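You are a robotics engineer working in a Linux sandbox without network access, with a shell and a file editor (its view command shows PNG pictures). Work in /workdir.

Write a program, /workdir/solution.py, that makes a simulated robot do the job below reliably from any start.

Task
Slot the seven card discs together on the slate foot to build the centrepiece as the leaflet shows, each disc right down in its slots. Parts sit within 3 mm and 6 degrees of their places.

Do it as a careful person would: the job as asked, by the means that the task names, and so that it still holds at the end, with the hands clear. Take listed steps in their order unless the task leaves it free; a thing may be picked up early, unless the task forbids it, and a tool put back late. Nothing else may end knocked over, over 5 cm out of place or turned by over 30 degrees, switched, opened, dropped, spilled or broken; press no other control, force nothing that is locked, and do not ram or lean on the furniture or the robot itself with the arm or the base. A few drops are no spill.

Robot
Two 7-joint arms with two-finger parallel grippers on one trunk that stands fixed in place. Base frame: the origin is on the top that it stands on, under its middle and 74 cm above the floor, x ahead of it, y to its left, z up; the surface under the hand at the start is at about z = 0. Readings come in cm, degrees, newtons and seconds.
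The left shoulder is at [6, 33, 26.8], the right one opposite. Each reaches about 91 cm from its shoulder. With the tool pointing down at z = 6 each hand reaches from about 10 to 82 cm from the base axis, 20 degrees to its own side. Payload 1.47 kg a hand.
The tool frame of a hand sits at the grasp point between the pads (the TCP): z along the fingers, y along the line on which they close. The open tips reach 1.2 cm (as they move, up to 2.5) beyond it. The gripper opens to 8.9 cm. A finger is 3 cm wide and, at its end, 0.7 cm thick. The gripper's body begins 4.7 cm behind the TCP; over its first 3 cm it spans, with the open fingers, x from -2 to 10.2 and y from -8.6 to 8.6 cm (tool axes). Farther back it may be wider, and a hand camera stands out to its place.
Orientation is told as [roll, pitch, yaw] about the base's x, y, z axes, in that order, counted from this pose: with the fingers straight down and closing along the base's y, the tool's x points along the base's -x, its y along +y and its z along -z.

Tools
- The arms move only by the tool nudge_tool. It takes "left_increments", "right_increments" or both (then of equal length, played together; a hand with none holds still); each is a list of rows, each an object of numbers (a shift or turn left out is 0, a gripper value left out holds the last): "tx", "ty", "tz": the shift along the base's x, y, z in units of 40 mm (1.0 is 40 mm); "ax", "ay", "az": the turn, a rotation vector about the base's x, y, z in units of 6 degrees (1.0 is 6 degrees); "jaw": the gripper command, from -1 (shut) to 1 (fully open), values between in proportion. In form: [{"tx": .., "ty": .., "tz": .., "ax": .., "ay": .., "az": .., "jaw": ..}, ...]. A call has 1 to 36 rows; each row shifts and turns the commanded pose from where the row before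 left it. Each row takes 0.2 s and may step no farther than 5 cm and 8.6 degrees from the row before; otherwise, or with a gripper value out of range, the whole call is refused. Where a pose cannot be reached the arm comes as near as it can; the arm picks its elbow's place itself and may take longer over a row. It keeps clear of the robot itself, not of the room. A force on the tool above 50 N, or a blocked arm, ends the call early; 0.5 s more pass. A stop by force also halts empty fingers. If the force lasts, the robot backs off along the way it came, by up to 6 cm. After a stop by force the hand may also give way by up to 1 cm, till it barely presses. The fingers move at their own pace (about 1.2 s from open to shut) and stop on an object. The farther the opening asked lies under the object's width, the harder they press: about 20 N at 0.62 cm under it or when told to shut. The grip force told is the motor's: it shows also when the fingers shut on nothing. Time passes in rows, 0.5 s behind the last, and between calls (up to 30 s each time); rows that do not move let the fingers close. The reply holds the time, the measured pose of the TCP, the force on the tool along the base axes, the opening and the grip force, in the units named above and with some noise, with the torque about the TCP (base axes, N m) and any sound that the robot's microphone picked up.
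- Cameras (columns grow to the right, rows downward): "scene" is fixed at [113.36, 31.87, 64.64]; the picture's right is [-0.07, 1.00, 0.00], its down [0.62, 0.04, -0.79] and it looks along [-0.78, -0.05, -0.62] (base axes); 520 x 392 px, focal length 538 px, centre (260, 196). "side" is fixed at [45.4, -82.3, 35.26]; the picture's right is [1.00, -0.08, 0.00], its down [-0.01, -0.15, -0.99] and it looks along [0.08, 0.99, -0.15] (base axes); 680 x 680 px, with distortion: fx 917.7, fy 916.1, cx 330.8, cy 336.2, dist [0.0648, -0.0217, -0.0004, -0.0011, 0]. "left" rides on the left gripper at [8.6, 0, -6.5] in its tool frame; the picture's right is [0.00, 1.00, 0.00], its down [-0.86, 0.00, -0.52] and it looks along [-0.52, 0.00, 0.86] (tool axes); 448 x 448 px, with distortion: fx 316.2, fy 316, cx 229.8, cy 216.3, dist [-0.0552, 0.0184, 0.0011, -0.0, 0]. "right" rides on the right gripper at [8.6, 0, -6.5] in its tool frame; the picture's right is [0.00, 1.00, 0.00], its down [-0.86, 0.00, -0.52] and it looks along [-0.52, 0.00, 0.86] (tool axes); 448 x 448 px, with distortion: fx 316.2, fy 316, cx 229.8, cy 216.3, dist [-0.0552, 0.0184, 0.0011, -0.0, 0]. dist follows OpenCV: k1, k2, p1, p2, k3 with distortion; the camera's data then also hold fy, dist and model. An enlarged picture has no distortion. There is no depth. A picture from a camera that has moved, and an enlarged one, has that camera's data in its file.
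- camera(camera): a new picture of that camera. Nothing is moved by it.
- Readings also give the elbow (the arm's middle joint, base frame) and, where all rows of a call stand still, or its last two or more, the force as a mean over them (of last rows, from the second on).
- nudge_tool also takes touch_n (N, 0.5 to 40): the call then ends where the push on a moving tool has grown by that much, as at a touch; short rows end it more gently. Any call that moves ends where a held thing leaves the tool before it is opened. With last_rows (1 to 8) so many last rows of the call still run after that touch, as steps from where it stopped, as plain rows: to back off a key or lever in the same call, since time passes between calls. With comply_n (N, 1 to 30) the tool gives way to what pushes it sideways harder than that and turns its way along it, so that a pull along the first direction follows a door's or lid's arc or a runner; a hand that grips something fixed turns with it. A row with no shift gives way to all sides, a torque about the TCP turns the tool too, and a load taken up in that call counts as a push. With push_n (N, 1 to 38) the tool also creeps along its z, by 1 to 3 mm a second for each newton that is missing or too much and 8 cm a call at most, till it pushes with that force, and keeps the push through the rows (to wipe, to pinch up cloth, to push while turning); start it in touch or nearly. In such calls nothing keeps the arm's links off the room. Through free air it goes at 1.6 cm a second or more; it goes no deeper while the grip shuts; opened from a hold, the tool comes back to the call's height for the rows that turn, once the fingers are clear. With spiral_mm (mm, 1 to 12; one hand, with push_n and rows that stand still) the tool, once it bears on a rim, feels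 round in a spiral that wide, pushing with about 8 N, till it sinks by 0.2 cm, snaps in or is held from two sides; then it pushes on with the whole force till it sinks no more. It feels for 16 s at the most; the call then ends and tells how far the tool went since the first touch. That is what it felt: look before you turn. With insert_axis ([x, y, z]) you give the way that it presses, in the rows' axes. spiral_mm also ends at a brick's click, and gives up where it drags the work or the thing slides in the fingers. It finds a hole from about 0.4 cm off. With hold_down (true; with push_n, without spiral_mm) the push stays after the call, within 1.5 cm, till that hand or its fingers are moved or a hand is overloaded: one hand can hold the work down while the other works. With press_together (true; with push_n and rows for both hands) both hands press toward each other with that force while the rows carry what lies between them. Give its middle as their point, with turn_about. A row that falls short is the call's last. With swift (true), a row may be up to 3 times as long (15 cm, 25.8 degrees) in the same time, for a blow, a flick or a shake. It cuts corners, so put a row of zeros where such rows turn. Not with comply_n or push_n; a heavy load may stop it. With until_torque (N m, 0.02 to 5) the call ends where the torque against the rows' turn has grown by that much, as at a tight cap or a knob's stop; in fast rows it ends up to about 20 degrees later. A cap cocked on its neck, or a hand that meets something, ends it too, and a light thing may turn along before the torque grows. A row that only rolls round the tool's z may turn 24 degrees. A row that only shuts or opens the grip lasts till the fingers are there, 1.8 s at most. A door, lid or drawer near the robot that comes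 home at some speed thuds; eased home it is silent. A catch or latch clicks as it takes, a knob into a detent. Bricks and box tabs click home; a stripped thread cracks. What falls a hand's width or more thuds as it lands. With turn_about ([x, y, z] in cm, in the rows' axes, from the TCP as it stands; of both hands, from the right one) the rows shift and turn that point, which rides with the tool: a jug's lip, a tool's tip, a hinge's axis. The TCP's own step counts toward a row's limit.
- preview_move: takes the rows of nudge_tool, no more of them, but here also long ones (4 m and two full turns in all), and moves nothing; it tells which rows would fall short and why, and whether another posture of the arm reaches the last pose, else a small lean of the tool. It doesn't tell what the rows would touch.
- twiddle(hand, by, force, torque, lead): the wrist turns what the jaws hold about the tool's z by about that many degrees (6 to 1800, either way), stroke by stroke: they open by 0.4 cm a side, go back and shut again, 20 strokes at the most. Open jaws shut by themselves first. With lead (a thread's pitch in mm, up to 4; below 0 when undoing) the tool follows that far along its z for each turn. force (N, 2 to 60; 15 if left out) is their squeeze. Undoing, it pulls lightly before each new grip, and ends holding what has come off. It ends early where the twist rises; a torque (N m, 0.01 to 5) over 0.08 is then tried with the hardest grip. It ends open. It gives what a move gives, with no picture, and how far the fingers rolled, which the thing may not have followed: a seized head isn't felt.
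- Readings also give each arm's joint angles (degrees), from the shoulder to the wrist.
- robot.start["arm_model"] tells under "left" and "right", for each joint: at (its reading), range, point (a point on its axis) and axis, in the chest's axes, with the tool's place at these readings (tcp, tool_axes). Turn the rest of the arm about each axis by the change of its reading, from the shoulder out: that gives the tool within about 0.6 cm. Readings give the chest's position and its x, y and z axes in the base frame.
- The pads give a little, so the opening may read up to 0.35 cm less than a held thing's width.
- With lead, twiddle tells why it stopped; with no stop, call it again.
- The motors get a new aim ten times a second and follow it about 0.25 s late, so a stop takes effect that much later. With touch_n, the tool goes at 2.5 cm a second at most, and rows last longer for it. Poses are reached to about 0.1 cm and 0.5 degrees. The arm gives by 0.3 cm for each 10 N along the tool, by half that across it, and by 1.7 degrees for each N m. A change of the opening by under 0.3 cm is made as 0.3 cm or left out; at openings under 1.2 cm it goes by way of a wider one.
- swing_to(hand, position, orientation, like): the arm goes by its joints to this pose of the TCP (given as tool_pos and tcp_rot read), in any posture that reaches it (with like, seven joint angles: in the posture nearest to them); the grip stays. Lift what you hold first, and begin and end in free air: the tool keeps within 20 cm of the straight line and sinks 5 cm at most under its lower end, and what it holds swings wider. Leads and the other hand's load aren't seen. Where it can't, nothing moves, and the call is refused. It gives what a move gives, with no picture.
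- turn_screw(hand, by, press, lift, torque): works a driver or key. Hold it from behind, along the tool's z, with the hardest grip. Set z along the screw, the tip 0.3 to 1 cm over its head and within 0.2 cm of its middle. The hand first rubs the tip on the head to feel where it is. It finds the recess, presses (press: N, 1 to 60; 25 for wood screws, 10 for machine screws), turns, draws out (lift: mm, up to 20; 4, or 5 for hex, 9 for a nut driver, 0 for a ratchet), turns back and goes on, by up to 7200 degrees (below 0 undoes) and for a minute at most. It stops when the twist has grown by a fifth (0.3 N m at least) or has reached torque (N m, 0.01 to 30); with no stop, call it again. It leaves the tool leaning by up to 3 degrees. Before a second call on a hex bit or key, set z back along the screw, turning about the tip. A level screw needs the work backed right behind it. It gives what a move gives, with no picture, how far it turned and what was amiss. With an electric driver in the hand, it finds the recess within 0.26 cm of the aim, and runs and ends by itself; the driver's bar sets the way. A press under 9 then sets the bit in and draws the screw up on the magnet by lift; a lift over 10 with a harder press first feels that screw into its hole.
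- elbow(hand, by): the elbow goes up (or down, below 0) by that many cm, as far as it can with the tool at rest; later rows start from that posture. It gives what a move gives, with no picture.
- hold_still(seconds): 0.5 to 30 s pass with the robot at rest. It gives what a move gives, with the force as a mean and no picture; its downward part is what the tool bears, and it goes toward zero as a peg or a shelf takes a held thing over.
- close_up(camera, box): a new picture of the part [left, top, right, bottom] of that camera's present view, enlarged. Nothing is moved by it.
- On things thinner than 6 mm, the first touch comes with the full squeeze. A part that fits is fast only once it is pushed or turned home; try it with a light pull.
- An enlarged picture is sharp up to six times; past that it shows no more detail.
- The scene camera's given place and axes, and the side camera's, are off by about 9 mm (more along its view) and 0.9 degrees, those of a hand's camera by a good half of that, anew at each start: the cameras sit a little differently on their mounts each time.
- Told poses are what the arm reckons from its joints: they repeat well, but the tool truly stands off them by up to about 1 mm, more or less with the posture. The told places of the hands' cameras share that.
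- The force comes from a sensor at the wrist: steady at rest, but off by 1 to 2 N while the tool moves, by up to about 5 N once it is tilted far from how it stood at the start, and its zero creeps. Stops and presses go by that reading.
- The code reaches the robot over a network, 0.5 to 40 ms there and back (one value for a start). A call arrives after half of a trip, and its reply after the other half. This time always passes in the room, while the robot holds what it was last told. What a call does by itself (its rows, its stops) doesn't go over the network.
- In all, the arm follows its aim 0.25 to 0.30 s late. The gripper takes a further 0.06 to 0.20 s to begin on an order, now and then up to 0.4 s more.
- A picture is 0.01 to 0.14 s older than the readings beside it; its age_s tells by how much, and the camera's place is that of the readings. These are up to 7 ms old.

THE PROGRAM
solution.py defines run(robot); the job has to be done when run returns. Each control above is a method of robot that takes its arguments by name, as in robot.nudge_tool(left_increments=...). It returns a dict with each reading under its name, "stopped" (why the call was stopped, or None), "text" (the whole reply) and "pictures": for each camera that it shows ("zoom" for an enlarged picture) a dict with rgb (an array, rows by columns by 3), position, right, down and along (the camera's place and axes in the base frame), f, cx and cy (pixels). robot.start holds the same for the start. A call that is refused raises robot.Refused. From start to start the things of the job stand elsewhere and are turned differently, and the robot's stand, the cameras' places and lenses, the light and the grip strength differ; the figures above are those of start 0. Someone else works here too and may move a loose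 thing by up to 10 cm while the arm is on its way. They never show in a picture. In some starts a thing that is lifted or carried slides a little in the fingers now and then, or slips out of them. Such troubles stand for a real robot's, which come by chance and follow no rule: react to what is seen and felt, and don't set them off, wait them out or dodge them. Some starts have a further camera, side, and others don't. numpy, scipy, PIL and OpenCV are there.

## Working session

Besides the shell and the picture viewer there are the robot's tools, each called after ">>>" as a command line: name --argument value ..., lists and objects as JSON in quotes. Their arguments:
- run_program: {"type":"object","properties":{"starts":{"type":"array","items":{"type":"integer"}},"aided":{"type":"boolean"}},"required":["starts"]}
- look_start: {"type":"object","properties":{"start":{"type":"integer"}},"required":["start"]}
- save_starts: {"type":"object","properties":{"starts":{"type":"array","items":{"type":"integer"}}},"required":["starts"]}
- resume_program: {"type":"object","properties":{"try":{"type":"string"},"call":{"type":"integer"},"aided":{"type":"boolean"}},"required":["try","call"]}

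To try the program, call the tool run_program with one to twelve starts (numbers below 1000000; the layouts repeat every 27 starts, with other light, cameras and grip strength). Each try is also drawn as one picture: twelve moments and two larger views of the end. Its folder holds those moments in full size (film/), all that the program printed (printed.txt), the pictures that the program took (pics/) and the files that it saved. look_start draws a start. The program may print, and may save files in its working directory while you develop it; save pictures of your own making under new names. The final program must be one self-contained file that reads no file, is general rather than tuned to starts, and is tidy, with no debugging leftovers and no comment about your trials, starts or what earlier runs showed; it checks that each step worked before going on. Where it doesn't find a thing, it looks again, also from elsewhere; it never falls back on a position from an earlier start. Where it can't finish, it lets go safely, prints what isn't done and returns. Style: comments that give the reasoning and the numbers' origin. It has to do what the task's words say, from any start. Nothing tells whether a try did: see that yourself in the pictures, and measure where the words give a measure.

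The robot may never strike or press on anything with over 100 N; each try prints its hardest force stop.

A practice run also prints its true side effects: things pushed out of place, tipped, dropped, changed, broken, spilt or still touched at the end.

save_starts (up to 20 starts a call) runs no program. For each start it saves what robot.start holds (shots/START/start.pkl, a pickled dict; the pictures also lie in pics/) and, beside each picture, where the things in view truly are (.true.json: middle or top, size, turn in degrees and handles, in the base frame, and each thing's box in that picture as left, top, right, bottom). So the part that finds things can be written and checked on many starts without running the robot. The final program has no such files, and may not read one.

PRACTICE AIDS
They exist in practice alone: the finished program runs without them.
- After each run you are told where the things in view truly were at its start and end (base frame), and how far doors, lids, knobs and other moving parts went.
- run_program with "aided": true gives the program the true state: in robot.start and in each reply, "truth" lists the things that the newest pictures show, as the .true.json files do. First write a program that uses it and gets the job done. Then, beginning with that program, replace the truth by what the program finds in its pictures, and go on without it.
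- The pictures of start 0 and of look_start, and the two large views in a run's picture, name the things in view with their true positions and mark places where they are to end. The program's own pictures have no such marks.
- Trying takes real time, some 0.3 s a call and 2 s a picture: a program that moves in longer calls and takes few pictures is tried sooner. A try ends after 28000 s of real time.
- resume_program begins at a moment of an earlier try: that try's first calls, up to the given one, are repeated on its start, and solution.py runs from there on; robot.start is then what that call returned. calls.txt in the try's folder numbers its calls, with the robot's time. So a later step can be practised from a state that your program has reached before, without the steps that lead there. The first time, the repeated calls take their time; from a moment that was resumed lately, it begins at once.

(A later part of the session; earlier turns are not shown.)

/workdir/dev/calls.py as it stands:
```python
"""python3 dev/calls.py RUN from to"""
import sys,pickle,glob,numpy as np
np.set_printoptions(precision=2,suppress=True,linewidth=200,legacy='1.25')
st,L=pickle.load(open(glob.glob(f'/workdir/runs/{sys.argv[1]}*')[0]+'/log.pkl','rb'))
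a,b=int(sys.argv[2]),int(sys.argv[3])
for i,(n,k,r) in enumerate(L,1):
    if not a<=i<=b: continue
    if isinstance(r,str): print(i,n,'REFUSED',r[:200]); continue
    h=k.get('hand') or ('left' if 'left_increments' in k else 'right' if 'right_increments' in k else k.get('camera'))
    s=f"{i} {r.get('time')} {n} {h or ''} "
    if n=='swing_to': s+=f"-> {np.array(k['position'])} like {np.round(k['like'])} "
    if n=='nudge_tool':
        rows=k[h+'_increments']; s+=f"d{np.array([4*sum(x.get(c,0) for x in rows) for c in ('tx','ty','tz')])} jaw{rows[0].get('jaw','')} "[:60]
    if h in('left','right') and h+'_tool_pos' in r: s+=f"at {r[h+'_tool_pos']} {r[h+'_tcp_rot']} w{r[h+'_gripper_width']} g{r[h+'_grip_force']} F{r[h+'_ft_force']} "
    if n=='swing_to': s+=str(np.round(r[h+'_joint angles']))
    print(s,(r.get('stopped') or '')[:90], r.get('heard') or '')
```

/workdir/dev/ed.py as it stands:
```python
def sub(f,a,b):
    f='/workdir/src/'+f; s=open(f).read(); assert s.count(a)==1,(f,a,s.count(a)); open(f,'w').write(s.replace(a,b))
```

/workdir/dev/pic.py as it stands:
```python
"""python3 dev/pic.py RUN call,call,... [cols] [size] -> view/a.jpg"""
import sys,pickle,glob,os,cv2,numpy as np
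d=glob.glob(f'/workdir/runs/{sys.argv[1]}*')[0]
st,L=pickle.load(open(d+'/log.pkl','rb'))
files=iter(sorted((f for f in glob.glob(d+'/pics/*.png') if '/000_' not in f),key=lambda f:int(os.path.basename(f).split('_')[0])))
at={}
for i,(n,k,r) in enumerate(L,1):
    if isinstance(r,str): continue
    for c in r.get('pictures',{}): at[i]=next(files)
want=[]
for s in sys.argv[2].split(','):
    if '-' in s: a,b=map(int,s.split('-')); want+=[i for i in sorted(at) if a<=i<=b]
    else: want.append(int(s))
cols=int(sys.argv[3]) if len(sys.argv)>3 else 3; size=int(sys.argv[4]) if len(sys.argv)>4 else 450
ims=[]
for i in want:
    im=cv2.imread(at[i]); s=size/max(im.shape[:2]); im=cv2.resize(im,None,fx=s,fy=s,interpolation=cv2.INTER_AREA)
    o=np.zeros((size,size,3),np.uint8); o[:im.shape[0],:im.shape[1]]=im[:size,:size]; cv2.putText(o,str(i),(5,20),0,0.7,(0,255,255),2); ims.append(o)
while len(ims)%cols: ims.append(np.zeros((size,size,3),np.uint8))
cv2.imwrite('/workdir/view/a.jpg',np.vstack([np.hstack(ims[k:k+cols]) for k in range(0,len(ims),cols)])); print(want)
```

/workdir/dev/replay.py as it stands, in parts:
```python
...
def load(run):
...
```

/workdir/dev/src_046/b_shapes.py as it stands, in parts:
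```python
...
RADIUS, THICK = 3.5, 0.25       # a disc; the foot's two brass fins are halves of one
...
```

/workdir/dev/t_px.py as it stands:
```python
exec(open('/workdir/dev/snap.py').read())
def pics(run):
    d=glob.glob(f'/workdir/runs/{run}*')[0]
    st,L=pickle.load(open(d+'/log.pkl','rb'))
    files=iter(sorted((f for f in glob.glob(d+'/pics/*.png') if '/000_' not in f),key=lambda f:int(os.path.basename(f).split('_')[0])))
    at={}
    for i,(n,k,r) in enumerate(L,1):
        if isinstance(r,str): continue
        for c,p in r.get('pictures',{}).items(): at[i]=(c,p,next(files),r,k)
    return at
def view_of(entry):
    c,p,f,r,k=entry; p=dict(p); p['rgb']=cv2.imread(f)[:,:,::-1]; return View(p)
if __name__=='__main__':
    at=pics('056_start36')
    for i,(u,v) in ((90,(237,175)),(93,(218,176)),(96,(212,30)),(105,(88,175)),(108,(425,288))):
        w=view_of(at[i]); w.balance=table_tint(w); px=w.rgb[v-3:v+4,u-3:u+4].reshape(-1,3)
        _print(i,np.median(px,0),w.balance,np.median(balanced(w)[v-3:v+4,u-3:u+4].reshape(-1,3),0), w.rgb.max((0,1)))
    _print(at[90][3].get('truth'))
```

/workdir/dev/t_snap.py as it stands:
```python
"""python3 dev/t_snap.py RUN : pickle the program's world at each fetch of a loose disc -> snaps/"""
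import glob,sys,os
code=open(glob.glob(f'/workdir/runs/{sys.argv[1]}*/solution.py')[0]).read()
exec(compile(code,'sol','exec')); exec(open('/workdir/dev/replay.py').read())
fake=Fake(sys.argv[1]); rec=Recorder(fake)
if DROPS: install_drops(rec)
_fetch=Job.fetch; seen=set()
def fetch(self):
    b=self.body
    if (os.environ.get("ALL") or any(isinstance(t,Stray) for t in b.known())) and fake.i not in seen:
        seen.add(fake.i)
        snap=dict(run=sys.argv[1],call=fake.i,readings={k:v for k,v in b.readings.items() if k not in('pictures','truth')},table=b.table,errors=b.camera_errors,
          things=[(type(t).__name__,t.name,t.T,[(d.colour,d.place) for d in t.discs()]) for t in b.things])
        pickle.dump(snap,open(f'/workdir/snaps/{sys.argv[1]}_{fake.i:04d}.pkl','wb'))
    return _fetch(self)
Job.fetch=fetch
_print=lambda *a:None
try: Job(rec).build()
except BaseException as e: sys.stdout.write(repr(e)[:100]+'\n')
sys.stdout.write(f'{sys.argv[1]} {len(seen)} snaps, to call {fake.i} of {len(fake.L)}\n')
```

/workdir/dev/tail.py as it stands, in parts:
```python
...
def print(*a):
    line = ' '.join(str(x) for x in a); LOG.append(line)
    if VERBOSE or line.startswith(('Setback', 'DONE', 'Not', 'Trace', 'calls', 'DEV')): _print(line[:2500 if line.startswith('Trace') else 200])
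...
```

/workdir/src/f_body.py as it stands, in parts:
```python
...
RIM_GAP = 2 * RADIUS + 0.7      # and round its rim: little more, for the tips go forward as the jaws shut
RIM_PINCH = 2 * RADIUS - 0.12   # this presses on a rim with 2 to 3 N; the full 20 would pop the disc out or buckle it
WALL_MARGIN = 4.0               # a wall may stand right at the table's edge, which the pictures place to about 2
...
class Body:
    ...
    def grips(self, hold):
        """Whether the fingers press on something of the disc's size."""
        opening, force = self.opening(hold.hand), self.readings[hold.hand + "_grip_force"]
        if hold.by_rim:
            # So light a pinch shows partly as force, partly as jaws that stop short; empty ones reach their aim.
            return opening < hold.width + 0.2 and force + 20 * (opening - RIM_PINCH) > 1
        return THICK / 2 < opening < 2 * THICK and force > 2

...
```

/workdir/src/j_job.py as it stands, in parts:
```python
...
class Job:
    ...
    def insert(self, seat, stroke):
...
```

```bash
cd /workdir; sed -i 's/p\[.rgb.\]=cv2.imread(f)\[:,:,::-1\]; return View(p)/p["rgb"]=cv2.imread(f)[:,:,::-1]; w=View(p); w.open=np.ones(w.rgb.shape[:2],bool); return w/' dev/t_px.py; python3 dev/t_px.py; sed -n 1,100p src/d_fit.py
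```

```text
90 [238. 208. 201.] [-0.35 -0.07  4.84] [0.48 0.1  0.51] [243 230 230]
93 [232. 210. 205.] [-0.35 -0.06  4.91] [0.44 0.09 0.46] [236 242 245]
96 [248. 208. 202.] [-0.34 -0.07  4.88] [0.51 0.09 0.48] [255 255 255]
105 [237. 231. 228.] [-0.35 -0.07  4.88] [0.38 0.08 0.58] [243 249 253]
108 [252. 212. 201.] [-0.29 -0.03  4.98] [0.45 0.08 0.4 ] [255 255 250]
[{'name': 'slate foot', 'centre': [44.0, 27.2, 2.8], 'size': [12.0, 12.0, 5.5], 'yaw': 32.0, 'tilt': 0, 'foot_top_z': [0.0, 5.5]}, {'name': 'slotted disc', 'centre': [40.7, 7.9, 3.4], 'size': [7.0, 0.2, 7.0], 'yaw': 38.0, 'tilt': 59, 'foot_top_z': [1.2, 5.5]}, {'name': 'slotted disc', 'centre': [53.7, 42.0, 4.2], 'size': [7.0, 0.2, 7.0], 'yaw': 31.0, 'tilt': 2, 'foot_top_z': [0.6, 7.8]}, {'name': 'slotted disc', 'centre': [35.3, 14.2, 4.2], 'size': [7.0, 0.2, 7.0], 'yaw': 44.0, 'tilt': 2, 'foot_top_z': [0.6, 7.8]}, {'name': 'slotted disc', 'centre': [59.3, 32.5, 4.2], 'size': [7.0, 0.2, 7.0], 'yaw': 31.0, 'tilt': 2, 'foot_top_z': [0.6, 7.8]}, {'name': 'slotted disc', 'centre': [43.2, 6.1, 4.2], 'size': [7.0, 0.2, 7.0], 'yaw': 44.0, 'tilt': 7, 'foot_top_z': [0.6, 7.7]}, {'name': 'slotted disc', 'centre': [56.5, 37.3, 4.2], 'size': [7.0, 0.2, 7.0], 'yaw': 31.0, 'tilt': 2, 'foot_top_z': [0.6, 7.8]}, {'name': 'slotted disc', 'centre': [31.5, 18.2, 4.2], 'size': [7.0, 0.2, 7.0], 'yaw': 44.0, 'tilt': 2, 'foot_top_z': [0.6, 7.8]}, {'name': 'leaflet', 'centre': [35.4, 55.0, 13.3], 'size': [42.0, 19.3, 26.5], 'yaw': 39.0, 'tilt': 0, 'foot_top_z': [0.0, 26.5]}, {'name': 'disc rack', 'centre': [37.3, 12.3, 0.8], 'size': [7.0, 20.5, 1.6], 'yaw': 44.0, 'tilt': 0, 'foot_top_z': [0.0, 1.6]}, {'name': 'disc rack', 'centre': [56.6, 37.3, 0.8], 'size': [7.0, 15.0, 1.6], 'yaw': 31.0, 'tilt': 0, 'foot_top_z': [0.0, 1.6]}]


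# ---------------------------------------------------------------- fitting shapes to pictures

class View:
    """A picture, freed of lens distortion, with its camera (x right, y down, z along the view)."""

    def __init__(self, picture):
        self.f, self.centre = picture["f"], np.array([picture["cx"], picture["cy"]])
        self.rgb = np.ascontiguousarray(picture["rgb"], np.uint8)
        if "dist" in picture:
            lens = [np.array([[self.f, 0, self.centre[0] - 0.5], [0, fy, self.centre[1] - 0.5], [0, 0, 1]])
                    for fy in (picture["fy"], self.f)]
            self.rgb = cv2.undistort(self.rgb, lens[0], np.array(picture["dist"], float), None, lens[1])
        self.size = np.array(self.rgb.shape[1::-1])
        self.camera = np.eye(4)
        self.camera[:3, :3] = Rotation.from_matrix(np.c_[picture["right"], picture["down"], picture["along"]]).as_matrix()
        self.camera[:3, 3] = picture["position"]
        self.in_front = []          # (plate, pose) of things that only hide others, like the fingers
        # The square root evens out edges in shadow and in light.
        self.smooth = cv2.GaussianBlur(16 * np.sqrt(self.rgb.astype(np.float32) + 12), (0, 0), 0.9)
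        self.slopes = [cv2.Sobel(self.smooth, cv2.CV_32F, dx, 1 - dx, scale=1 / 8) for dx in (1, 0)]
        self.steepness = np.sqrt(np.sum(self.slopes[0] ** 2 + self.slopes[1] ** 2, 2)) + 1e-6
        self.grain = max(0.4, float(np.median(self.steepness)))     # most pixels lie on no edge

    def project(self, points):
        q = carry(inv(self.camera), points)
        return self.centre - 0.5 + self.f * q[..., :2] / np.maximum(q[..., 2:], 1e-3)

    def rays(self, pixels):
        return unit(np.c_[(pixels + 0.5 - self.centre) / self.f, np.ones(len(pixels))] @ self.camera[:3, :3].T)

    def inside(self, pixels, margin=3):
        return np.all((pixels >= margin) & (pixels < self.size - 1 - margin), axis=-1)

    def shadow(self, points):
        """The mask of the pixels that a convex body with these corners covers."""
        mask = np.zeros(self.rgb.shape[:2], np.uint8)
        points = points[carry(inv(self.camera), points)[:, 2] > 1]
        if len(points):
            cv2.fillConvexPoly(mask, cv2.convexHull(np.rint(self.project(points)).astype(np.int32)), 1)
        return mask

    def blank(self, spheres, solids):
        """Note which pixels are open: those off the border that show no finger and none of the robot's spheres and solids."""
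        self.open = np.pad(np.ones(self.size[::-1] - 2, np.uint8), 1)
        depths = carry(inv(self.camera), spheres[:, :3])[:, 2]
        for pixel, depth, radius in zip(self.project(spheres[:, :3]), depths, spheres[:, 3]):
            if depth > radius + 1:
                cv2.circle(self.open, np.rint(pixel).astype(int), round(self.f * radius / depth), 0, -1)
        for points in [carry(T, plate.points) for plate, T in self.in_front] + [corners([solid]) for solid in solids]:
            self.open &= 1 - self.shadow(points)

    def pixels_per_cm(self, point):
        return self.f / np.linalg.norm(point - self.camera[:3, 3])

    def edges(self, plate, T, others=()):
        """Points of a plate's edges that show here (plate's frame), and their normals in the picture."""
        eye = self.camera[:3, 3]
        index = np.flatnonzero(plate.showing(carry(inv(T), eye)))
        index = index[self.inside(self.project(carry(T, plate.points[index])))]
        for hider, where in [(plate, T), *others, *self.in_front]:
            index = index[~hider.hides(carry(inv(where), eye), carry(inv(where) @ T, plate.points[index]))]
        points = plate.points[index]
        along = self.project(carry(T, points + 0.01 * plate.directions[index])) - self.project(carry(T, points))
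        # An edge that points at the camera shrinks to nothing and has no normal.
        long_enough = np.linalg.norm(along, axis=1) > 0.002 * self.pixels_per_cm(T[:3, 3])
        return points[long_enough], unit(along[long_enough])[:, ::-1] * [1, -1]

    def certainty(self, steepness):
        """0 for a change of colour that grain could make, rising to 1 for a clear edge."""
        return np.clip((steepness - 1.6 * self.grain) / (2 + 2 * self.grain), 0, 1)

    def nearest_edge(self, pixels, normals, reach):
        """Distance along each normal to the likeliest edge, and that edge's certainty."""
        if not len(pixels):
            return np.zeros(0), np.zeros(0)
        grid = (pixels[:, None, None] + np.arange(-reach - 2, reach + 3)[:, None, None] * normals[:, None, None]
                + np.arange(-1, 2)[:, None] * (normals[:, ::-1] * [1, -1])[:, None, None]).astype(np.float32)
        colours = cv2.remap(self.smooth, grid.reshape(len(pixels), -1, 2), None, cv2.INTER_LINEAR,
                            borderMode=cv2.BORDER_REPLICATE).reshape(*grid.shape[:3], 3).mean(2)
        g = np.linalg.norm(colours[:, 2:] - colours[:, :-2], axis=2) / 2
        before, here, after = g[:, :-2], g[:, 1:-1], g[:, 2:]
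        offsets = np.arange(-reach, reach + 1) + 0.5 * (before - after) / np.minimum(before - 2 * here + after, -1e-6)
        weight = np.where((here >= before) & (here > after), self.certainty(here), 0)
        best = np.argmax(weight * np.exp(-1.5 * np.minimum(np.abs(offsets) / reach, 3) ** 2), axis=1)
        rows = np.arange(len(pixels))
        return np.where(weight[rows, best] > 0, offsets[rows, best], 0), weight[rows, best]

    def edge_maps(self, tolerance):
        """For eight directions, how much of such an edge lies within so many pixels."""
        size = 2 * int(tolerance / 2) + 1
        maps = []
        for a in np.arange(8) * math.pi / 8:
            g = np.linalg.norm(self.slopes[0] * math.cos(a) + self.slopes[1] * math.sin(a), axis=2)
            g = cv2.dilate(cv2.blur(self.certainty(g) * (g / self.steepness) ** 8, (3, 3)), np.ones((size, size)))
            maps.append(cv2.GaussianBlur(g, (0, 0), max(0.5, tolerance / 2)))
        return np.array(maps)
```

```bash
cd /workdir; grep -n "DEV at call 682" runs/056_start4/full.txt; awk '/DEV at call 648/,/DEV at call 909/' runs/056_start4/full.txt | grep -v "trace$" | cut -c1-190 | head -90; python3 dev/pic.py 056_start4 670-722 4 400
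```

```text
395:DEV at call 682 1023.9
DEV at call 648 975.9
seek (0, 0) 0.81 [35.26  4.01  1.36] [ 0.12 -0.22  0.97]
   closer 1.5 [35.31  4.21  1.24] [-0.01 -0.25  0.97]
   closer 2.16 [35.24  4.35  1.27] [-0.06 -0.13  0.99]
   spins [(86, 470), (-50, 222), (91, 253), (-59, 215)]
[149] stray [35.15  4.23  0.96] [143.9  98.1  75.9] support [0.86, 0.9] 622 (array([-0.14, -0.2 ,  0.97]), 0.82)
[150] locate foot [47.94 22.41  0.04] [16.1  0.   0. ] support [0.89] 669 
CHECK green [-0.02 -0.01  0.02] [ 0.09  0.21 -0.06] 0.9 0.75
===== green 992.6
choose 102.0 loose green disc right rim tilt 4 route 75.8
[151] measure [35.15  4.22  0.96] [143.1  98.9  75.9] support [0.97] 312 (array([ 0.02, -0.  , -0.  ,  0.17,  0.09,  0.09]), 0.92)
[152] measure [35.15  4.21  0.92] [143.7  98.2  76.2] support [0.94, 0.97] 576 (array([ 0.02, -0.04, -0.01, -0.17, -0.16,  0.19]), 0.92)
[153] in fingers [-0.02 -0.07  1.22] [ 89.6 -68.4 -74.9] support [0.95] 274 
   meeting 74.4 2 37.8 317 35
Setback: a green disc has slipped out of the fingers
DEV at call 682 1023.9
seek (0, 0) 0.0 [ 7.52 14.75  3.56] [-0.74 -0.67  0.08]
seek (0, 0) 0.0 [30.42 51.99 10.09] [0.17 0.98 0.11]
seek [ 0. 18.] 0.0 [-9.38 42.35  2.59] [-0.26  0.75  0.61]
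seek [18.  0.] 0.0 [134.24  11.15   0.15] [0.03 0.04 1.  ]
seek [  0. -18.] 0.0 [-21.99  -8.89   1.37] [0.21 0.28 0.94]
seek [-18.  -0.] 0.18 [  1.16 -19.86   3.4 ] [-0.52  0.72  0.47]
   closer 0.45 [ 24.97 -15.97   3.3 ] [ 0.14 -0.84 -0.53]
   closer 0.34 [ 24.94 -15.     3.77] [-0.15 -0.97 -0.17]
   closer 0.3 [  8.79 -14.83   3.59] [-0.03 -0.95 -0.31]
   closer 0.13 [ 15.38 -25.18   3.51] [0.69 0.61 0.39]
seek [ 0. 38.] 0.0 [-49.05 -27.72   1.52] [-0.4   0.01  0.92]
seek [24.43 29.11] 0.0 [-34.42 -40.25   0.86] [0.19 0.07 0.98]
seek [-13.   -35.71] 0.45 [ 11.75 -37.78  19.76] [-0.94 -0.2  -0.26]
   closer 0.43 [ 10.09 -39.19  18.22] [-0.78  0.3  -0.56]
   closer 0.41 [ 10.4  -25.34  12.31] [-0.38  0.07 -0.92]
   closer 0.46 [ 12.66 -38.45  19.87] [-0.64 -0.6  -0.48]
   closer 0.45 [  6.07 -24.25  15.07] [-0.64 -0.05 -0.77]
seek [-32.91 -19.  ] 0.24 [ -6.79 -44.34   2.69] [0.67 0.31 0.67]
   closer 0.32 [ -1.52 -28.15  15.37] [0.49 0.54 0.68]
   closer 0.31 [ -1.64 -28.53  14.8 ] [-0.42 -0.7  -0.58]
   closer 0.32 [ -1.56 -28.43  14.94] [-0.39 -0.67 -0.64]
   spins [(-144, -531), (-84, -545), (73, -544), (-156, -535)]
[175] stray [ -1.73 -27.45  16.09] [ 154.2 -141.5  -30.5] support [0.1, 0.06] 625 (array([-0.38, -0.78, -0.51]), 0.08)
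   closer 0.32 [ -1.6  -28.46  14.78] [0.38 0.67 0.63]
   spins [(-57, -678), (-41, -686), (-21, -709), (81, -670)]
[177] stray [ -2.06 -27.99  15.87] [-41.8  88.9  43.9] support [0.08, 0.07, 0.3] 958 (array([0.48, 0.54, 0.69]), 0.15)
seek [-37.42   6.6 ] 0.17 [  6.27 -41.54   8.61] [-0.68 -0.02 -0.73]
   closer 0.84 [  7.13 -41.89  13.46] [-0.65 -0.16 -0.74]
   closer 0.7 [  7.06 -41.86  13.4 ] [0.94 0.19 0.28]
   spins [(-82, -432), (-19, -423), (-60, -437), (88, -427)]
[181] stray [  6.87 -42.81  13.11] [-87.  -17.2  10.5] support [0.12, 0.21] 627 (array([0.98, 0.05, 0.18]), 0.13)
   closer 0.7 [  6.98 -41.87  13.35] [0.93 0.18 0.32]
   spins [(114, -643), (84, -660), (97, -669), (-165, -641)]
[183] stray [  7.31 -42.12  13.17] [ -86.2 -162.7   24.4] support [0.14, 0.22, 0.12] 949 (array([0.91, 0.06, 0.41]), 0.17)
   swing off 786 [-162.  -84.    1.  125.    1.  139.  128.] [29.  1.  2.  0.  3. -1. 32.]
   closer 0.7 [  6.9  -41.85  13.35] [-0.94 -0.19 -0.28]
   spins [(57, -682), (21, -713), (-79, -735), (83, -714)]
[185] stray [  6.07 -41.23  13.85] [ 97.2  55.  -28.7] support [0.11, 0.23, 0.07] 930 (array([-0.87, -0.11, -0.48]), 0.17)
seek [-24.43  29.11] 0.04 [  6.36 -40.8   12.93] [0.49 0.69 0.52]
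Setback: the loose green disc was not found
DEV at call 793 1208.6
seek (0, 0) 0.0 [-59.63   1.71   0.48] [ 0.12 -0.09  0.99]
seek (0, 0) 0.0 [  2.99 -46.77   2.96] [-0.8   0.42  0.43]
seek [ 0. 18.] 0.0 [-13.1   10.79   3.38] [ 0.29 -0.96  0.04]
seek [18.  0.] 0.0 [ 10.52 -43.01   3.34] [0.1  0.96 0.26]
   swing off 811 [ 49.  -4.   1.  97.   0.  88. 140.] [-12.   0.  11.  -0.   1.   0.  -1.]
seek [  0. -18.] 0.0 [-37.07  46.19   0.92] [0.3  0.05 0.95]
seek [-18.  -0.] 0.0 [ 65.48 -10.59   1.12] [0.17 0.21 0.96]
seek [ 0. 38.] 0.09 [ 15.87 -26.72   3.76] [-0.68  0.72 -0.14]
   closer 0.0 [-10.56 -11.81   1.67] [0.03 0.49 0.87]
seek [24.43 29.11] 0.0 [ 48.99 -51.63   1.1 ] [ 0.12 -0.29  0.95]
seek [-13.   -35.71] 0.19 [ -1.98 -45.16   3.49] [ 0.92 -0.04  0.39]
   closer 0.71 [  7.67 -24.39  17.69] [ 0.54 -0.08  0.84]
   closer 1.52 [  7.93 -24.53  21.64] [ 0.71 -0.44  0.55]
   closer 1.5 [  7.96 -24.6   21.71] [-0.73  0.48 -0.5 ]
   spins [(60, -446), (-79, -449), (-102, -442), (100, -466)]
[200] stray [  8.02 -24.14  21.79] [ 61.3 -99.4 -22.2] support [0.15, 0.15] 632 (array([-0.81,  0.44, -0.38]), 0.07)
   closer 1.17 [  9.   -25.13  21.11] [-0.94  0.34 -0.  ]
   spins [(71, -653), (-87, -644), (-76, -666), (54, -671)]
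[202] stray [  8.63 -25.78  21.68] [ 71.3 -86.4  -7.7] support [0.17, 0.09, 0.18] 920 (array([-0.94,  0.32, -0.13]), 0.17)
seek [-32.91 -19.  ] 0.14 [-14.33 -23.94   3.67] [ 0.35 -0.9   0.27]
   closer 0.32 [ -7.38 -32.04   1.99] [-0.35  0.31  0.89]
   closer 0.28 [-14.99 -26.52   3.75] [-0.01 -1.   -0.08]
   spins [(56, -390), (36, -337), (117, -410), (24, -347)]
[206] stray [-14.27 -26.47   3.75] [-178.4   36.1   -4.3] support [0.15, 0.0] 435 (array([ 0.03, -1.  , -0.07]), 0.04)
   closer 0.39 [-13.13 -25.27   3.77] [-0.04 -0.99 -0.15]
   spins [(32, -697), (-83, -716), (-95, -712), (49, -736)]
[208] stray [-13.13 -25.12   4.43] [-175.9   32.4   -1.8] support [0.19, 0.0, 0.08] 867 (array([ 0.07, -1.  , -0.03]), 0.06)
   closer 0.22 [ -4.25 -38.74   3.69] [-0.92 -0.38  0.07]
seek [-37.42   6.6 ] 0.39 [ -1.08 -27.92  18.61] [-0.18 -0.59 -0.78]
   closer 0.38 [ 21.64 -22.38   3.14] [-0.78  0.15  0.6 ]
   closer 0.42 [ 20.02 -26.89   1.36] [-0.32 -0.09  0.94]
   spins [(-156, -447), (73, -448), (100, -437), (8, -451)]
[213] stray [ 19.44 -27.39   1.3 ] [-178.3   26.8   75.3] support [0.21, 0.11] 645 (array([ 0.01, -0.25,  0.97]), 0.14)
[671, 680, 686, 692, 695, 700, 704, 708, 713, 717, 720]
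```

View /workdir/view/a.jpg

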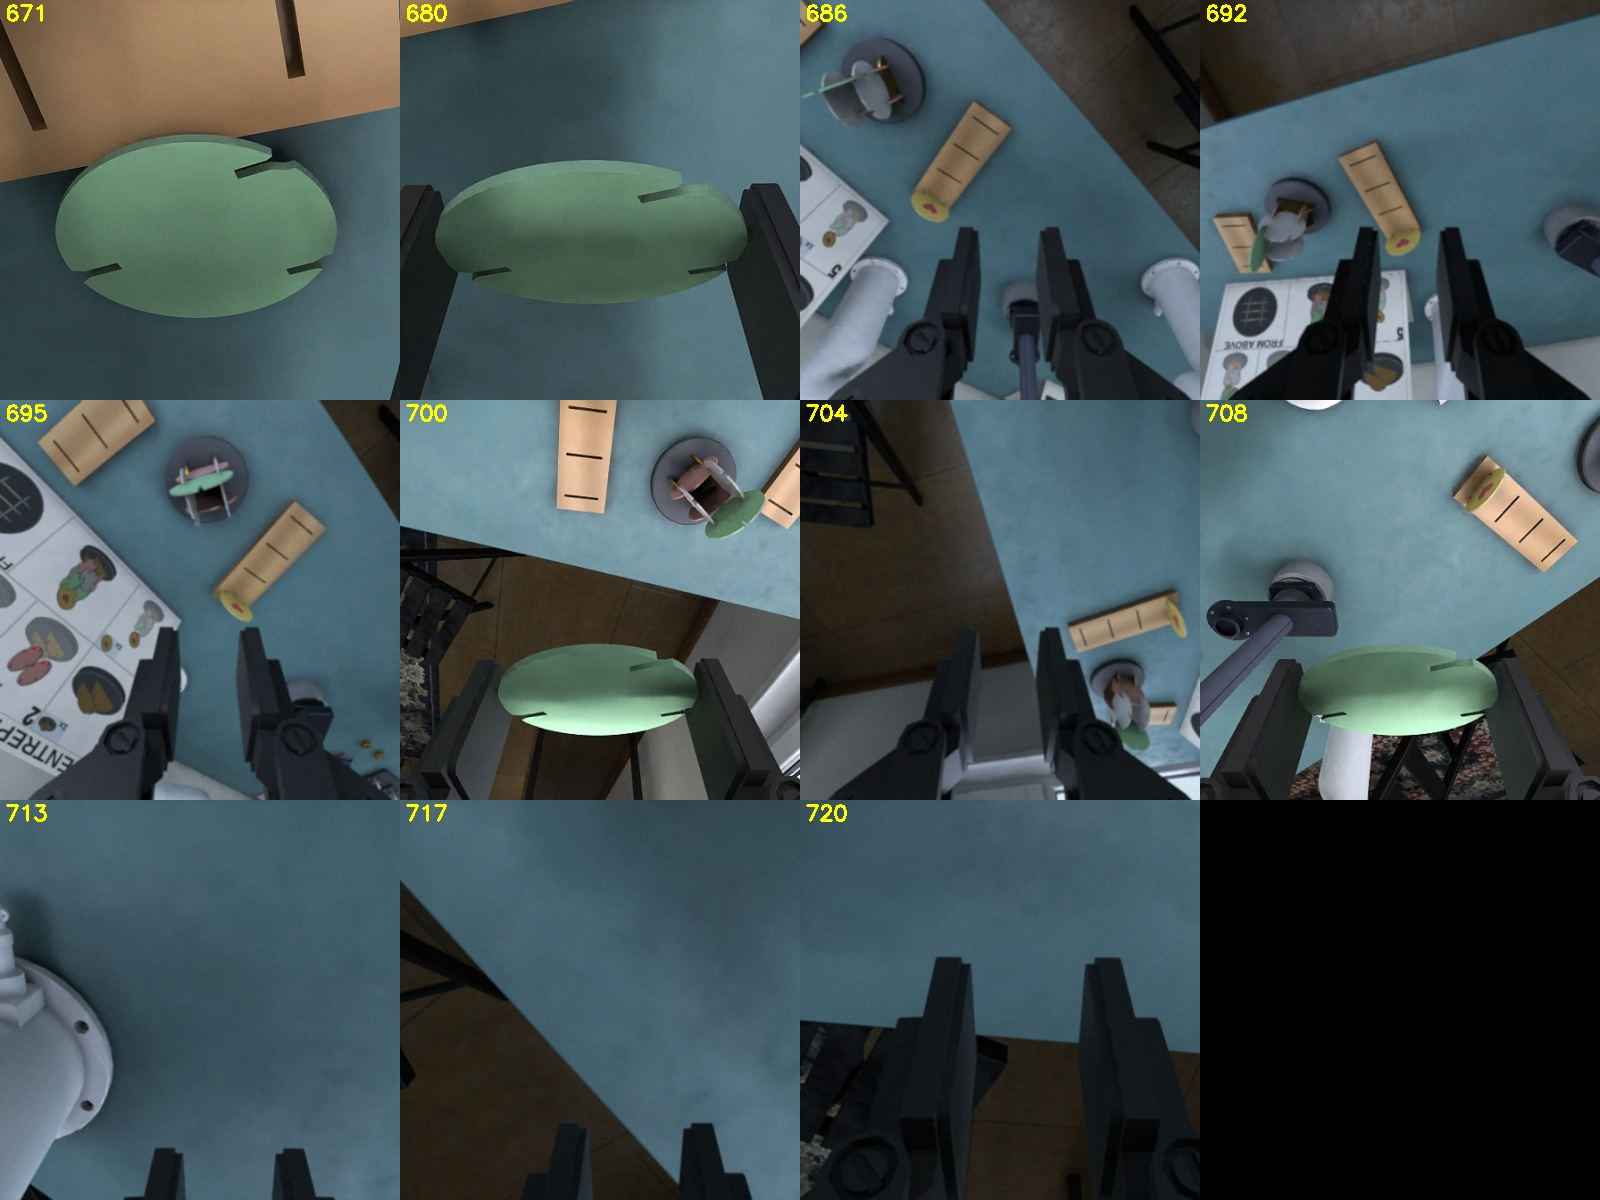

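```bash
cd /workdir; python3 dev/calls.py 056_start4 668 700 | cut -c1-210; python3 - <<'EOF'
import pickle,glob,numpy as np
# all readings while a rim pinch is on
for d in sorted(glob.glob('/workdir/runs/0[45]*/log.pkl')):
    if d[14:17]<'042': continue
    st,L=pickle.load(open(d,'rb')); on={}
    for i,(n,k,r) in enumerate(L,1):
        if isinstance(r,str): continue
        for h in('left','right'):
            rows=k.get(h+'_increments')
            if rows and 'jaw' in rows[0]:
                w=(rows[0]['jaw']+1)/2*8.9
                if h in on: print(d[14:26],on[h][0],h,' '.join(on.pop(h)[1][:22]))
                if abs(w-6.88)<0.02: on[h]=(i,[])
            if h in on and h+'_gripper_width' in r: on[h][1].append(f"{r[h+'_gripper_width']}/{r[h+'_grip_force']}")
EOF
```

```text
668 1003.9 nudge_tool right d[ 0.03 -0.06  0.01] jaw at [35.57, 4.0, 6.85] [-3.0, -1.3, -140.5] w7.71 g0.1 F[-0.1, -0.2, -0.7]   
669 1005.1 nudge_tool right d[-0.09  0.04 -0.01] jaw at [35.45, 4.0, 6.82] [-3.7, -1.4, -140.4] w7.71 g0.0 F[0.2, -0.2, -0.3]   
670 1006.1 hold_still    
671 None close_up right   
672 1008.7 nudge_tool right d[-0.22  0.16 -4.51] jaw at [35.26, 4.16, 2.27] [-3.3, -1.8, -141.0] w7.71 g0.1 F[0.5, -0.2, -0.3]   
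673 1009.9 nudge_tool right d[-0.03  0.    0.04] jaw at [35.21, 4.2, 2.3] [-3.7, -1.5, -140.4] w7.71 g0.0 F[0.0, -0.2, -0.8]   
674 1010.8 nudge_tool right d[-0.02  0.01 -0.35] jaw at [35.2, 4.23, 1.99] [-3.7, -1.5, -140.4] w7.71 g0.1 F[0.6, -0.4, 0.1]   
675 1012.4 hold_still    
676 1013.9 nudge_tool right d[0 0 0] jaw0.5460674157303369 at [35.34, 4.17, 2.15] [-3.4, -1.3, -140.7] w6.96 g1.5 F[0.8, -1.8, 2.8]   
677 1015.4 nudge_tool right d[0. 0. 2.] jaw at [35.21, 4.19, 3.98] [-3.7, -1.4, -140.4] w6.93 g0.5 F[0.0, -0.4, -0.9]   
678 1016.6 nudge_tool right d[0. 0. 7.] jaw at [35.17, 4.2, 11.01] [-3.7, -1.4, -140.4] w6.93 g0.1 F[-0.1, 0.2, -0.9]   
679 1017.6 hold_still    
680 None close_up right   
681 1021.6 nudge_tool left d[0 0 0] jaw-0.4606741573033708 at [54.66, 24.37, 26.81] [-0.1, 0.1, -163.8] w2.41 g0.1 F[0.2, -0.5, 0.7]   
682 1023.9 swing_to left -> [48.22 44.29 42.46] like [-15.  -5.   0.  90.   0.  95.   0.] at [48.22, 44.17, 42.48] [0.2, 0.1, -165.1] w2.41 g0.2 F[0.3, -0.4, 0.5] [-6. -5. -8. 90. -1. 95.  1.]  
683 1026.3 swing_to right -> [ 41.03 -22.21  40.36] like [-15. -20.  30. 105.   0.  95.   0.] at [41.04, -22.23, 40.37] [9.8, -2.4, -167.1] w6.93 g0.9 F[0.5, -0.1, -0.6] [-14. -20.  29. 105.  -0.  95.   1.]  
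684 1027.8 swing_to left -> [47.04  4.29 38.  ] like [28.  6.  8. 85. -1. 89. 36.] at [46.99, 4.03, 37.95] [0.0, 0.2, -180.0] w2.41 g0.0 F[0.4, -0.4, 0.2] [19.  6. 17. 85. -2. 89. 37.]  
685 1028.8 hold_still    
686 None camera left   
687 1031.4 swing_to right -> [ 40.41 -22.48  48.38] like [  4. -13.  16.  87.  -7. 109.   4.] at [40.38, -22.49, 48.44] [9.9, -2.6, -166.9] w6.93 g0.1 F[-0.1, 0.0, -0.2] [  4. -13.  16.  86.  -6. 109.   4.]  
688 1033.4 swing_to right -> [19.42  0.18 49.53] like [ 74. -13.  -3.  85.  -3. 109.   3.] at [19.41, 0.23, 49.53] [2.8, -1.4, -113.2] w6.93 g0.1 F[0.6, 0.1, -0.8] [ 71. -13.  -0.  85.  -3. 109.   2.]  
689 1035.3 swing_to right -> [-4.8   9.53 41.94] like [135.  -5. -30.  90.   0.  95.   0.] at [-4.87, 9.56, 41.93] [-2.3, -0.6, -75.1] w6.93 g0.6 F[0.3, 0.0, -0.3] [129.  -5. -24.  90.   0.  95.  -0.]  
690 1037.9 swing_to left -> [41.04 -6.1  38.  ] like [ 49.  11.  -1.  78.   0.  91. -12.] at [41.06, -6.09, 37.96] [0.2, 0.0, 120.0] w2.41 g0.0 F[0.5, -0.2, 0.8] [ 47.  11.   1.  78.  -0.  91. -12.]  
691 1038.9 hold_still    
692 None camera left   
693 1041.3 swing_to left -> [47.04 22.29 38.  ] like [ 18. -10.  -3. 102.  -0.  87.  15.] at [47.02, 22.4, 38.01] [0.0, 0.1, -179.5] w2.41 g0.0 F[0.1, -0.4, 0.4] [ 18. -10.  -3. 102.  -1.  87.  15.]  
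694 1042.3 hold_still    
695 None camera left   
696 1045.7 swing_to left -> [43.46 34.19 46.23] like [ 67.  -3. -76.  78.  13. 118.  -6.] at [43.51, 34.19, 46.32] [17.9, -12.7, 176.6] w2.41 g0.0 F[0.6, 0.1, 0.9] [ 65.  -3. -75.  78.  14. 118.  -6.]  
697 1047.0 swing_to left -> [45.03 33.7  28.79] like [ 90. -20. -90. 105.   0.  95.   0.] at [45.06, 33.75, 28.85] [21.4, -18.9, 172.8] w2.41 g0.0 F[0.5, 0.4, 0.7] [ 90. -20. -90. 105.  -0.  95.   0.]  
698 1049.7 swing_to right -> [42.65 10.29 38.  ] like [  49.   22.    1.   64.   -0.   95. -100.] at [42.62, 10.32, 37.95] [-0.1, 0.0, -30.1] w6.93 g0.1 F[0.0, -0.3, -0.7] [  48.   22.    2.   64.   -1.   95. -
699 1050.7 hold_still    
700 None camera right   
053_start106 437 left 6.97/2.1 6.97/2.2 6.97/1.7 6.97/1.7 6.97/1.7 6.97/1.9 6.97/2.1 6.97/1.9 6.97/1.7 6.97/1.8 6.97/1.8 6.97/1.8 6.97/2.0
056_start24/ 141 left 6.93/1.5 6.93/1.1 6.93/0.8 6.93/1.1 6.93/1.3 6.93/1.4 6.93/1.2 6.93/1.3 6.93/0.5 6.93/0.8 6.93/1.5
056_start24/ 386 right 6.93/1.7 6.93/1.8 6.93/2.0 6.93/1.3 6.93/1.1 6.93/1.5 6.93/1.7 6.93/1.4 6.93/1.3 6.93/0.9 6.93/1.8 6.93/2.3 6.93/1.1
056_start24/ 592 left 6.95/3.1 6.95/2.9 6.95/2.6 6.95/2.6 6.95/3.0 6.95/2.5
056_start24/ 611 left 6.95/1.2 6.95/2.0 6.95/1.6 6.95/1.2 6.95/1.3 6.95/1.4 6.95/2.1 6.95/2.0 6.95/1.8 6.95/1.9 6.95/1.6 6.95/1.8 6.95/1.4 6.95/2.0
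056_start4/l 180 left 7.89/0.0 6.99/3.9 6.99/3.4 6.99/3.4 6.99/3.3 6.96/0.1 6.84/0.1 6.84/0.3 6.84/0.1 6.84/0.0 6.84/0.0 6.84/0.1 6.84/0.1 6.84/0.0 6.84/0.1 6.84/0.0 6.84/0.0 6.84/0.1 6.84/0.0 6.84/0.0 6.84/0.0 6.84/0.0
056_start4/l 255 right 6.96/2.2 6.96/2.3 6.96/1.8 6.96/2.1
056_start4/l 221 left 6.96/10.3 6.96/10.3 6.84/0.1 6.84/0.0 6.84/0.1 6.84/0.0 6.84/0.1 6.84/0.1 6.84/0.1 6.84/0.2 6.84/0.0 6.84/0.0 6.84/0.0 6.84/0.1 6.84/0.2 6.84/0.0 6.84/0.1 6.84/0.0 6.84/0.0 6.84/0.0 6.84/0.0 6.84/0.0
056_start4/l 280 right 6.96/2.1 6.96/2.2 6.96/2.2 6.96/2.0 6.96/2.1 6.96/2.4 6.96/2.1 6.96/1.5 6.96/2.9 6.96/2.1 6.96/1.7 6.96/1.7 6.96/2.2
056_start4/l 423 left 6.96/1.5 6.96/1.9
056_start4/l 528 right 6.96/1.3 6.96/1.4 6.96/1.5 6.96/0.8
056_start4/l 547 right 6.93/12.3 6.93/12.0 6.93/12.1 6.93/11.7 6.93/11.6 6.93/11.9 6.93/11.4 6.93/11.7 6.93/11.5 6.93/11.8 6.93/11.8
056_start4/l 1890 left 6.96/1.8 6.96/1.5 6.96/1.3 6.96/1.3
056_start4/l 676 right 6.96/1.5 6.93/0.5 6.93/0.1 6.93/0.8 6.93/0.2 6.93/0.0 6.93/0.9 6.93/0.4 6.93/0.2 6.93/0.1 6.93/0.1 6.93/0.6 6.93/0.0 6.93/0.6 6.93/0.4 6.93/0.8 6.93/0.0 6.93/0.4 6.93/0.1 6.93/0.7 6.93/0.6 6.93/0.4
056_start4/l 1909 left 6.96/2.2 6.96/2.1 6.96/1.9 6.96/2.0 6.96/2.2 6.96/2.4 6.96/1.9 6.96/2.7 6.96/2.0 6.96/1.4 6.96/2.3 6.96/1.5 6.96/2.6
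056_start4/l 2019 right 6.96/2.1 6.96/1.8 6.96/1.5 6.96/1.6 6.96/1.8 6.96/1.9 6.96/1.6 6.96/1.3 6.96/1.4 6.96/1.6 6.96/1.7 6.96/1.5
```

```bash
cd /workdir; python3 - <<'EOF'
import sys; sys.path.insert(0,'dev')
from ed import sub
sub('f_body.py','''RIM_PINCH = 2 * RADIUS - 0.12   # this presses on a rim with 2 to 3 N; the full 20 would pop the disc out or buckle it''',
'''RIM_PINCH = 2 * RADIUS - 0.16   # this presses on a rim with 2 to 4 N; the full 20 would pop the disc out or buckle it''')
sub('f_body.py','''force + 20 * (opening - RIM_PINCH) > 1
''','''force + 20 * (opening - RIM_PINCH) > 1.3
''')
EOF
(python3 dev/t_snap.py 056_start29 > /tmp/snap29.txt 2>&1 &); grep -v "trace$" runs/056_start29/full.txt | awk '/===== grey/{n++} n>=2' | cut -c1-170 | head -120
```

```text
===== grey 351.7
choose 20.0 loose grey disc left  tilt 16 route 9.4
[70] measure [43.21 25.78 10.28] [-155.1  170.2    7.4] support [0.28] 336 (array([ 0.37, -0.2 , -0.19, -3.07,  4.07,  0.76]), 0.43)
Setback: a grey disc is not where it was
DEV at call 260 356.7
seek (0, 0) 0.09 [3.76 4.5  4.26] [-0.73 -0.42 -0.54]
   closer 0.13 [1.78 5.33 3.13] [0.37 0.86 0.35]
   closer 0.22 [1.88 5.22 3.26] [-0.35 -0.84 -0.41]
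   spins [(22, 349), (-158, 349), (14, 173), (-166, 179)]
[74] stray [1.57 5.36 3.23] [158.5  22.5 -21.7] support [0.68, 0.84] 653 (array([-0.34, -0.86, -0.37]), 0.71)
[75] locate foot [42.14 27.05 -0.  ] [25.3  0.   0. ] support [0.81] 186 
CHECK pink [-0.02 -0.03  0.09] [-0.27  0.12 -0.  ] 0.91 0.84
[76] locate foot [42.15 27.05  0.11] [25.3  0.   0. ] support [0.88] 534 
CHECK pink [ 0.01 -0.02 -0.04] [-0.19 -0.05  0.45] 0.92 0.86
===== grey 387.6
choose 8.1 rack for 4 left  tilt 0 route 3.7
[77] locate rack for 4 [33.25  3.9  -0.01] [18.3  0.   0. ] support [0.61] 439 
[78] measure [32.38  6.47  4.23] [17.6 -2.  -0.2] support [0.91] 305 (array([-0.01, -0.03,  0.04, -0.21, -2.04, -0.68]), 0.86)
   card [ 0.3  0.1 -0.1] [37, 2, 35, 43] [249, 249, 132, 186]
[79] measure [32.37  6.54  4.2 ] [17.6 -2.1  0.5] support [0.84, 0.8] 545 (array([ 0.  ,  0.07, -0.04,  0.68, -0.09, -0.03]), 0.85)
DEV drop rack
Setback: a grey disc has slipped out of the fingers
DEV at call 295 417.5
seek (0, 0) 0.2 [32.89  6.57  4.62] [-0.36  0.91 -0.22]
   closer 0.74 [32.76  6.57  4.79] [-0.3   0.95 -0.  ]
   closer 1.38 [32.62  6.56  4.7 ] [-0.29  0.96  0.01]
   spins [(-1, 511), (179, 511), (90, 245), (-90, 243)]
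[83] stray [32.61  6.58  4.18] [16.9 -0.5 -0.3] support [0.9, 0.95] 599 (array([-0.29,  0.96, -0.01]), 0.86)
[84] locate foot [42.16 27.06  0.  ] [25.3  0.   0. ] support [0.82] 199 
CHECK pink [-0.02 -0.03  0.09] [-0.26  0.02 -0.03] 0.87 0.76
[85] locate foot [42.17 27.06  0.12] [25.3  0.   0. ] support [0.87] 534 
CHECK pink [ 0.01 -0.02 -0.03] [-0.2   0.01  0.46] 0.92 0.84
===== grey 437.5
choose 8.3 loose grey disc left  tilt 0 route 3.7
[86] measure [32.63  6.53  4.26] [16.8 -0.3 -0.2] support [0.94] 297 (array([ 0.01, -0.06,  0.08,  0.13,  0.13, -0.03]), 0.92)
[87] measure [32.61  6.59  4.23] [16.8 -0.4  0.5] support [0.88, 0.85] 543 (array([ 0.  ,  0.06, -0.02,  0.71, -0.04, -0.06]), 0.88)
   eased out -0.8 0 -0.1
[88] in fingers [0.01 0.06 2.69] [   0.  -179.4    0. ] support [0.81] 136 
[89] locate foot [42.12 27.04  0.06] [25.2  0.   0. ] support [0.94] 807 
[90] locate foot [41.71 26.97 -0.2 ] [25.6  0.   0. ] support [0.89] 836 
   in plane [-0.03  0.06  2.6 ] [0.77 0.77 0.26 0.24]
   in plane slots [-0.01  0.06  2.61] [  -0.  -179.6    0. ] [0.   0.03 0.26 0.31 0.82 0.82 0.82 0.44 0.45 0.   0.  ]
   aimed [-0.01  0.06  2.61] -179.6
[91] in fingers [-0.01  0.02  2.61] [  -0.  -179.6    0. ] support [0.87] 134 
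[92] locate foot [42.1  27.06  0.07] [25.1  0.   0. ] support [0.88] 697 
[93] locate foot [41.69 26.96 -0.18] [25.5  0.   0. ] support [0.84] 728 
   in plane [-0.04  0.02  2.6 ] [0.75 0.75 0.23 0.14]
   in plane slots [-0.03  0.02  2.6 ] [  -0.  -179.5    0. ] [0.01 0.05 0.4  0.41 0.89 0.88 0.88 0.4  0.41 0.   0.  ]
   aimed [-0.03  0.02  2.6 ] -179.5
   lowered True [0.02 0.03 0.03] [-0.2, 0.0, 0.7]
[94] locate foot [42.14 27.05 -0.01] [25.3  0.   0. ] support [0.85] 475 
CHECK grey [0.01 0.02 0.05] [0.43 0.03 0.18] 0.95 0.83
===== grey 494.4
Setback: the loose grey disc offers no hold for the next step (grey)
DEV at call 352 494.4
seek (0, 0) 0.42 [20.34 28.86  9.59] [-0.03 -0.59  0.81]
   closer 0.37 [20.22 31.73  7.14] [-0.38 -0.86  0.36]
   closer 0.5 [20.76 33.04  6.76] [-0.53 -0.79  0.31]
   spins [(68, -90), (-112, -90), (-20, -101), (156, -101)]
[98] stray [21.02 33.8   7.43] [145.1  68.1  17. ] support [0.0, 0.24] 170 (array([-0.55, -0.78,  0.29]), 0.16)
   closer 0.57 [20.68 36.33  3.11] [-0.54 -0.79  0.29]
   spins [(56, -12), (-124, -8), (80, -30), (111, -23)]
[100] stray [20.33 36.43  3.68] [ 149.6 -125.2   18.2] support [0.0, 0.49, 0.41] 78 (array([-0.48, -0.82,  0.31]), 0.0)
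   closer 0.57 [20.69 36.31  3.18] [ 0.55  0.77 -0.32]
   spins [(36, 16), (148, 22), (-144, 20), (-32, 24)]
[102] stray [20.62 36.35  3.02] [-34.  -31.3 -17.2] support [0.62, 0.55, 0.75] 54 (array([ 0.53,  0.79, -0.3 ]), 0.25)
seek (0, 0) 0.41 [19.49 40.45  0.1 ] [ 0.01 -0.13  0.99]
   closer 0.19 [-24.13   4.97   3.14] [0.8  0.16 0.58]
   closer 0.17 [-3.37 25.31  1.44] [-0.28  0.31  0.91]
   closer 0.28 [1.1  4.86 5.07] [0.08 0.61 0.79]
   closer 0.15 [-13.41  16.59   3.05] [ 0.72 -0.45 -0.52]
seek [ 0. 18.] 0.56 [ 8.12 24.94 17.53] [ 0.91  0.37 -0.19]
   closer 1.1 [11.84 27.44 19.85] [-0.71 -0.37  0.6 ]
   closer 1.1 [11.84 27.39 19.94] [ 0.7   0.39 -0.6 ]
   spins [(79, -333), (-101, -345), (130, -398), (-52, -387)]
[111] stray [11.8  27.38 19.87] [-54.7  82.3 -25.5] support [0.3, 0.12] 541 (array([ 0.74,  0.52, -0.43]), 0.24)
   closer 0.53 [24.53 34.43  2.31] [-0.53 -0.53  0.67]
   spins [(12, 15), (56, 14), (80, 16), (104, 13)]
[113] stray [24.79 34.27  2.25] [134.7  80.2  40.9] support [0.65, 0.2, 0.0] 18 (array([-0.54, -0.53,  0.65]), 0.0)
   closer 1.11 [11.89 27.38 19.93] [ 0.69  0.37 -0.63]
   spins [(65, -574), (-115, -579), (141, -653), (-39, -652)]
[115] stray [11.77 27.18 20.59] [-64.7  62.7 -30.2] support [0.25, 0.16, 0.13] 868 (array([ 0.78,  0.37, -0.5 ]), 0.15)
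seek [18.  0.] 0.38 [19.55 40.21  0.75] [ 0.06 -0.33  0.94]
   closer 0.12 [25.49 28.71 11.16] [-0.23 -0.61  0.76]
   closer 0.18 [6.13 2.4  7.08] [-0.03  0.68 -0.73]
   closer 0.11 [2.03 4.87 3.8 ] [-0.35 -0.8  -0.48]
   closer 0.28 [1.48 5.66 3.2 ] [0.19 0.92 0.34]
   spins [(155, 84), (-25, 85), (64, -67), (-116, -59)]
[121] stray [1.53 5.49 3.49] [-18.6 -22.2  22.1] support [0.07, 0.88] 547 (array([0.3 , 0.88, 0.38]), 0.58)
seek [  0. -18.] 0.46 [24.53 35.01  1.87] [-0.18 -0.59  0.79]
   closer 0.19 [23.85 41.9   8.69] [-0.73 -0.69 -0.05]
   closer 0.22 [24.05 38.57  9.88] [ 0.66  0.53 -0.53]
   closer 0.19 [23.78 42.1   8.53] [ 0.55  0.7  -0.46]
   spins [(0, 0), (0, 0), (0, 0), (0, 0)]
[126] stray [23.78 42.1   8.53] [-38.6  -0.  -27.1] support [0.0, 0.0] 0 (array([ 0.55,  0.7 , -0.46]), 0.0)
   closer 0.18 [23.92 42.02  8.56] [0.69 0.71 0.11]
   spins [(0, 0), (0, 0), (0, 0), (0, 0)]
[128] stray [23.92 42.02  8.56] [-44.2  -0.    6.3] support [0.0, 0.0, 0.0] 0 (array([0.69, 0.71, 0.11]), 0.0)
seek [-18.  -0.] 0.28 [24.61 34.2   2.45] [-0.35 -0.71  0.6 ]
   closer 0.32 [ 2.13 25.65 17.73] [ 0.99 -0.1   0.08]
   swing off 476 [-31. -69.  12. 116.  15. 132. -22.] [28.  5. -2.  2. -4. -6. 25.]
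   closer 0.34 [ 3.59 25.93 17.  ] [-0.02 -0.7   0.71]
   closer 0.39 [ 3.39 25.81 17.06] [ 0.02  0.61 -0.8 ]
   spins [(53, -457), (-127, -455), (126, -491), (-54, -495)]
[133] stray [ 4.12 24.5  16.9 ] [   9.3 -119.1  -41. ] support [0.18, 0.13] 657 (array([-0.12,  0.74, -0.66]), 0.1)
   REFUSED swing_to it found no way there; nothing moved
   REFUSED swing_to it found no way there; nothing moved
   closer 0.6 [14.27 31.45 13.84] [ 0.19  0.84 -0.5 ]
seek [ 0. 38.] 0.34 [20.64 35.98  3.35] [ 0.54  0.81 -0.23]
   closer 0.3 [-22.86   8.94   3.67] [0.75 0.58 0.3 ]
   closer 0.21 [-22.26   8.7    3.81] [ 0.98  0.18 -0.02]
   closer 0.06 [-38.56   9.72   0.4 ] [-0.07 -0.15  0.99]
   closer 0.02 [18.05 36.34  7.25] [-0.74 -0.56 -0.37]
seek [24.43 29.11] 0.27 [19.47 40.16  1.22] [-0.2 -0.4  0.9]
   closer 0.07 [-29.89 -15.     3.23] [0.79 0.26 0.55]
seek [37.42  6.6 ] 0.24 [25.7  45.69  4.03] [-0.65 -0.54  0.54]
   closer 0.06 [ 33.18 -20.64   3.16] [ 0.27 -0.89 -0.36]
seek [ 32.91 -19.  ] 0.33 [ 7.78 27.17 17.75] [-0.08 -0.9   0.43]
   swing off 541 [-48. -81.   1. 108.   3. 154. 160.] [  46.  143.  167.    9.  -16.  -30. -150.]
   closer 0.04 [-44.84  -9.26   1.36] [ 0.4  -0.1   0.91]
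```

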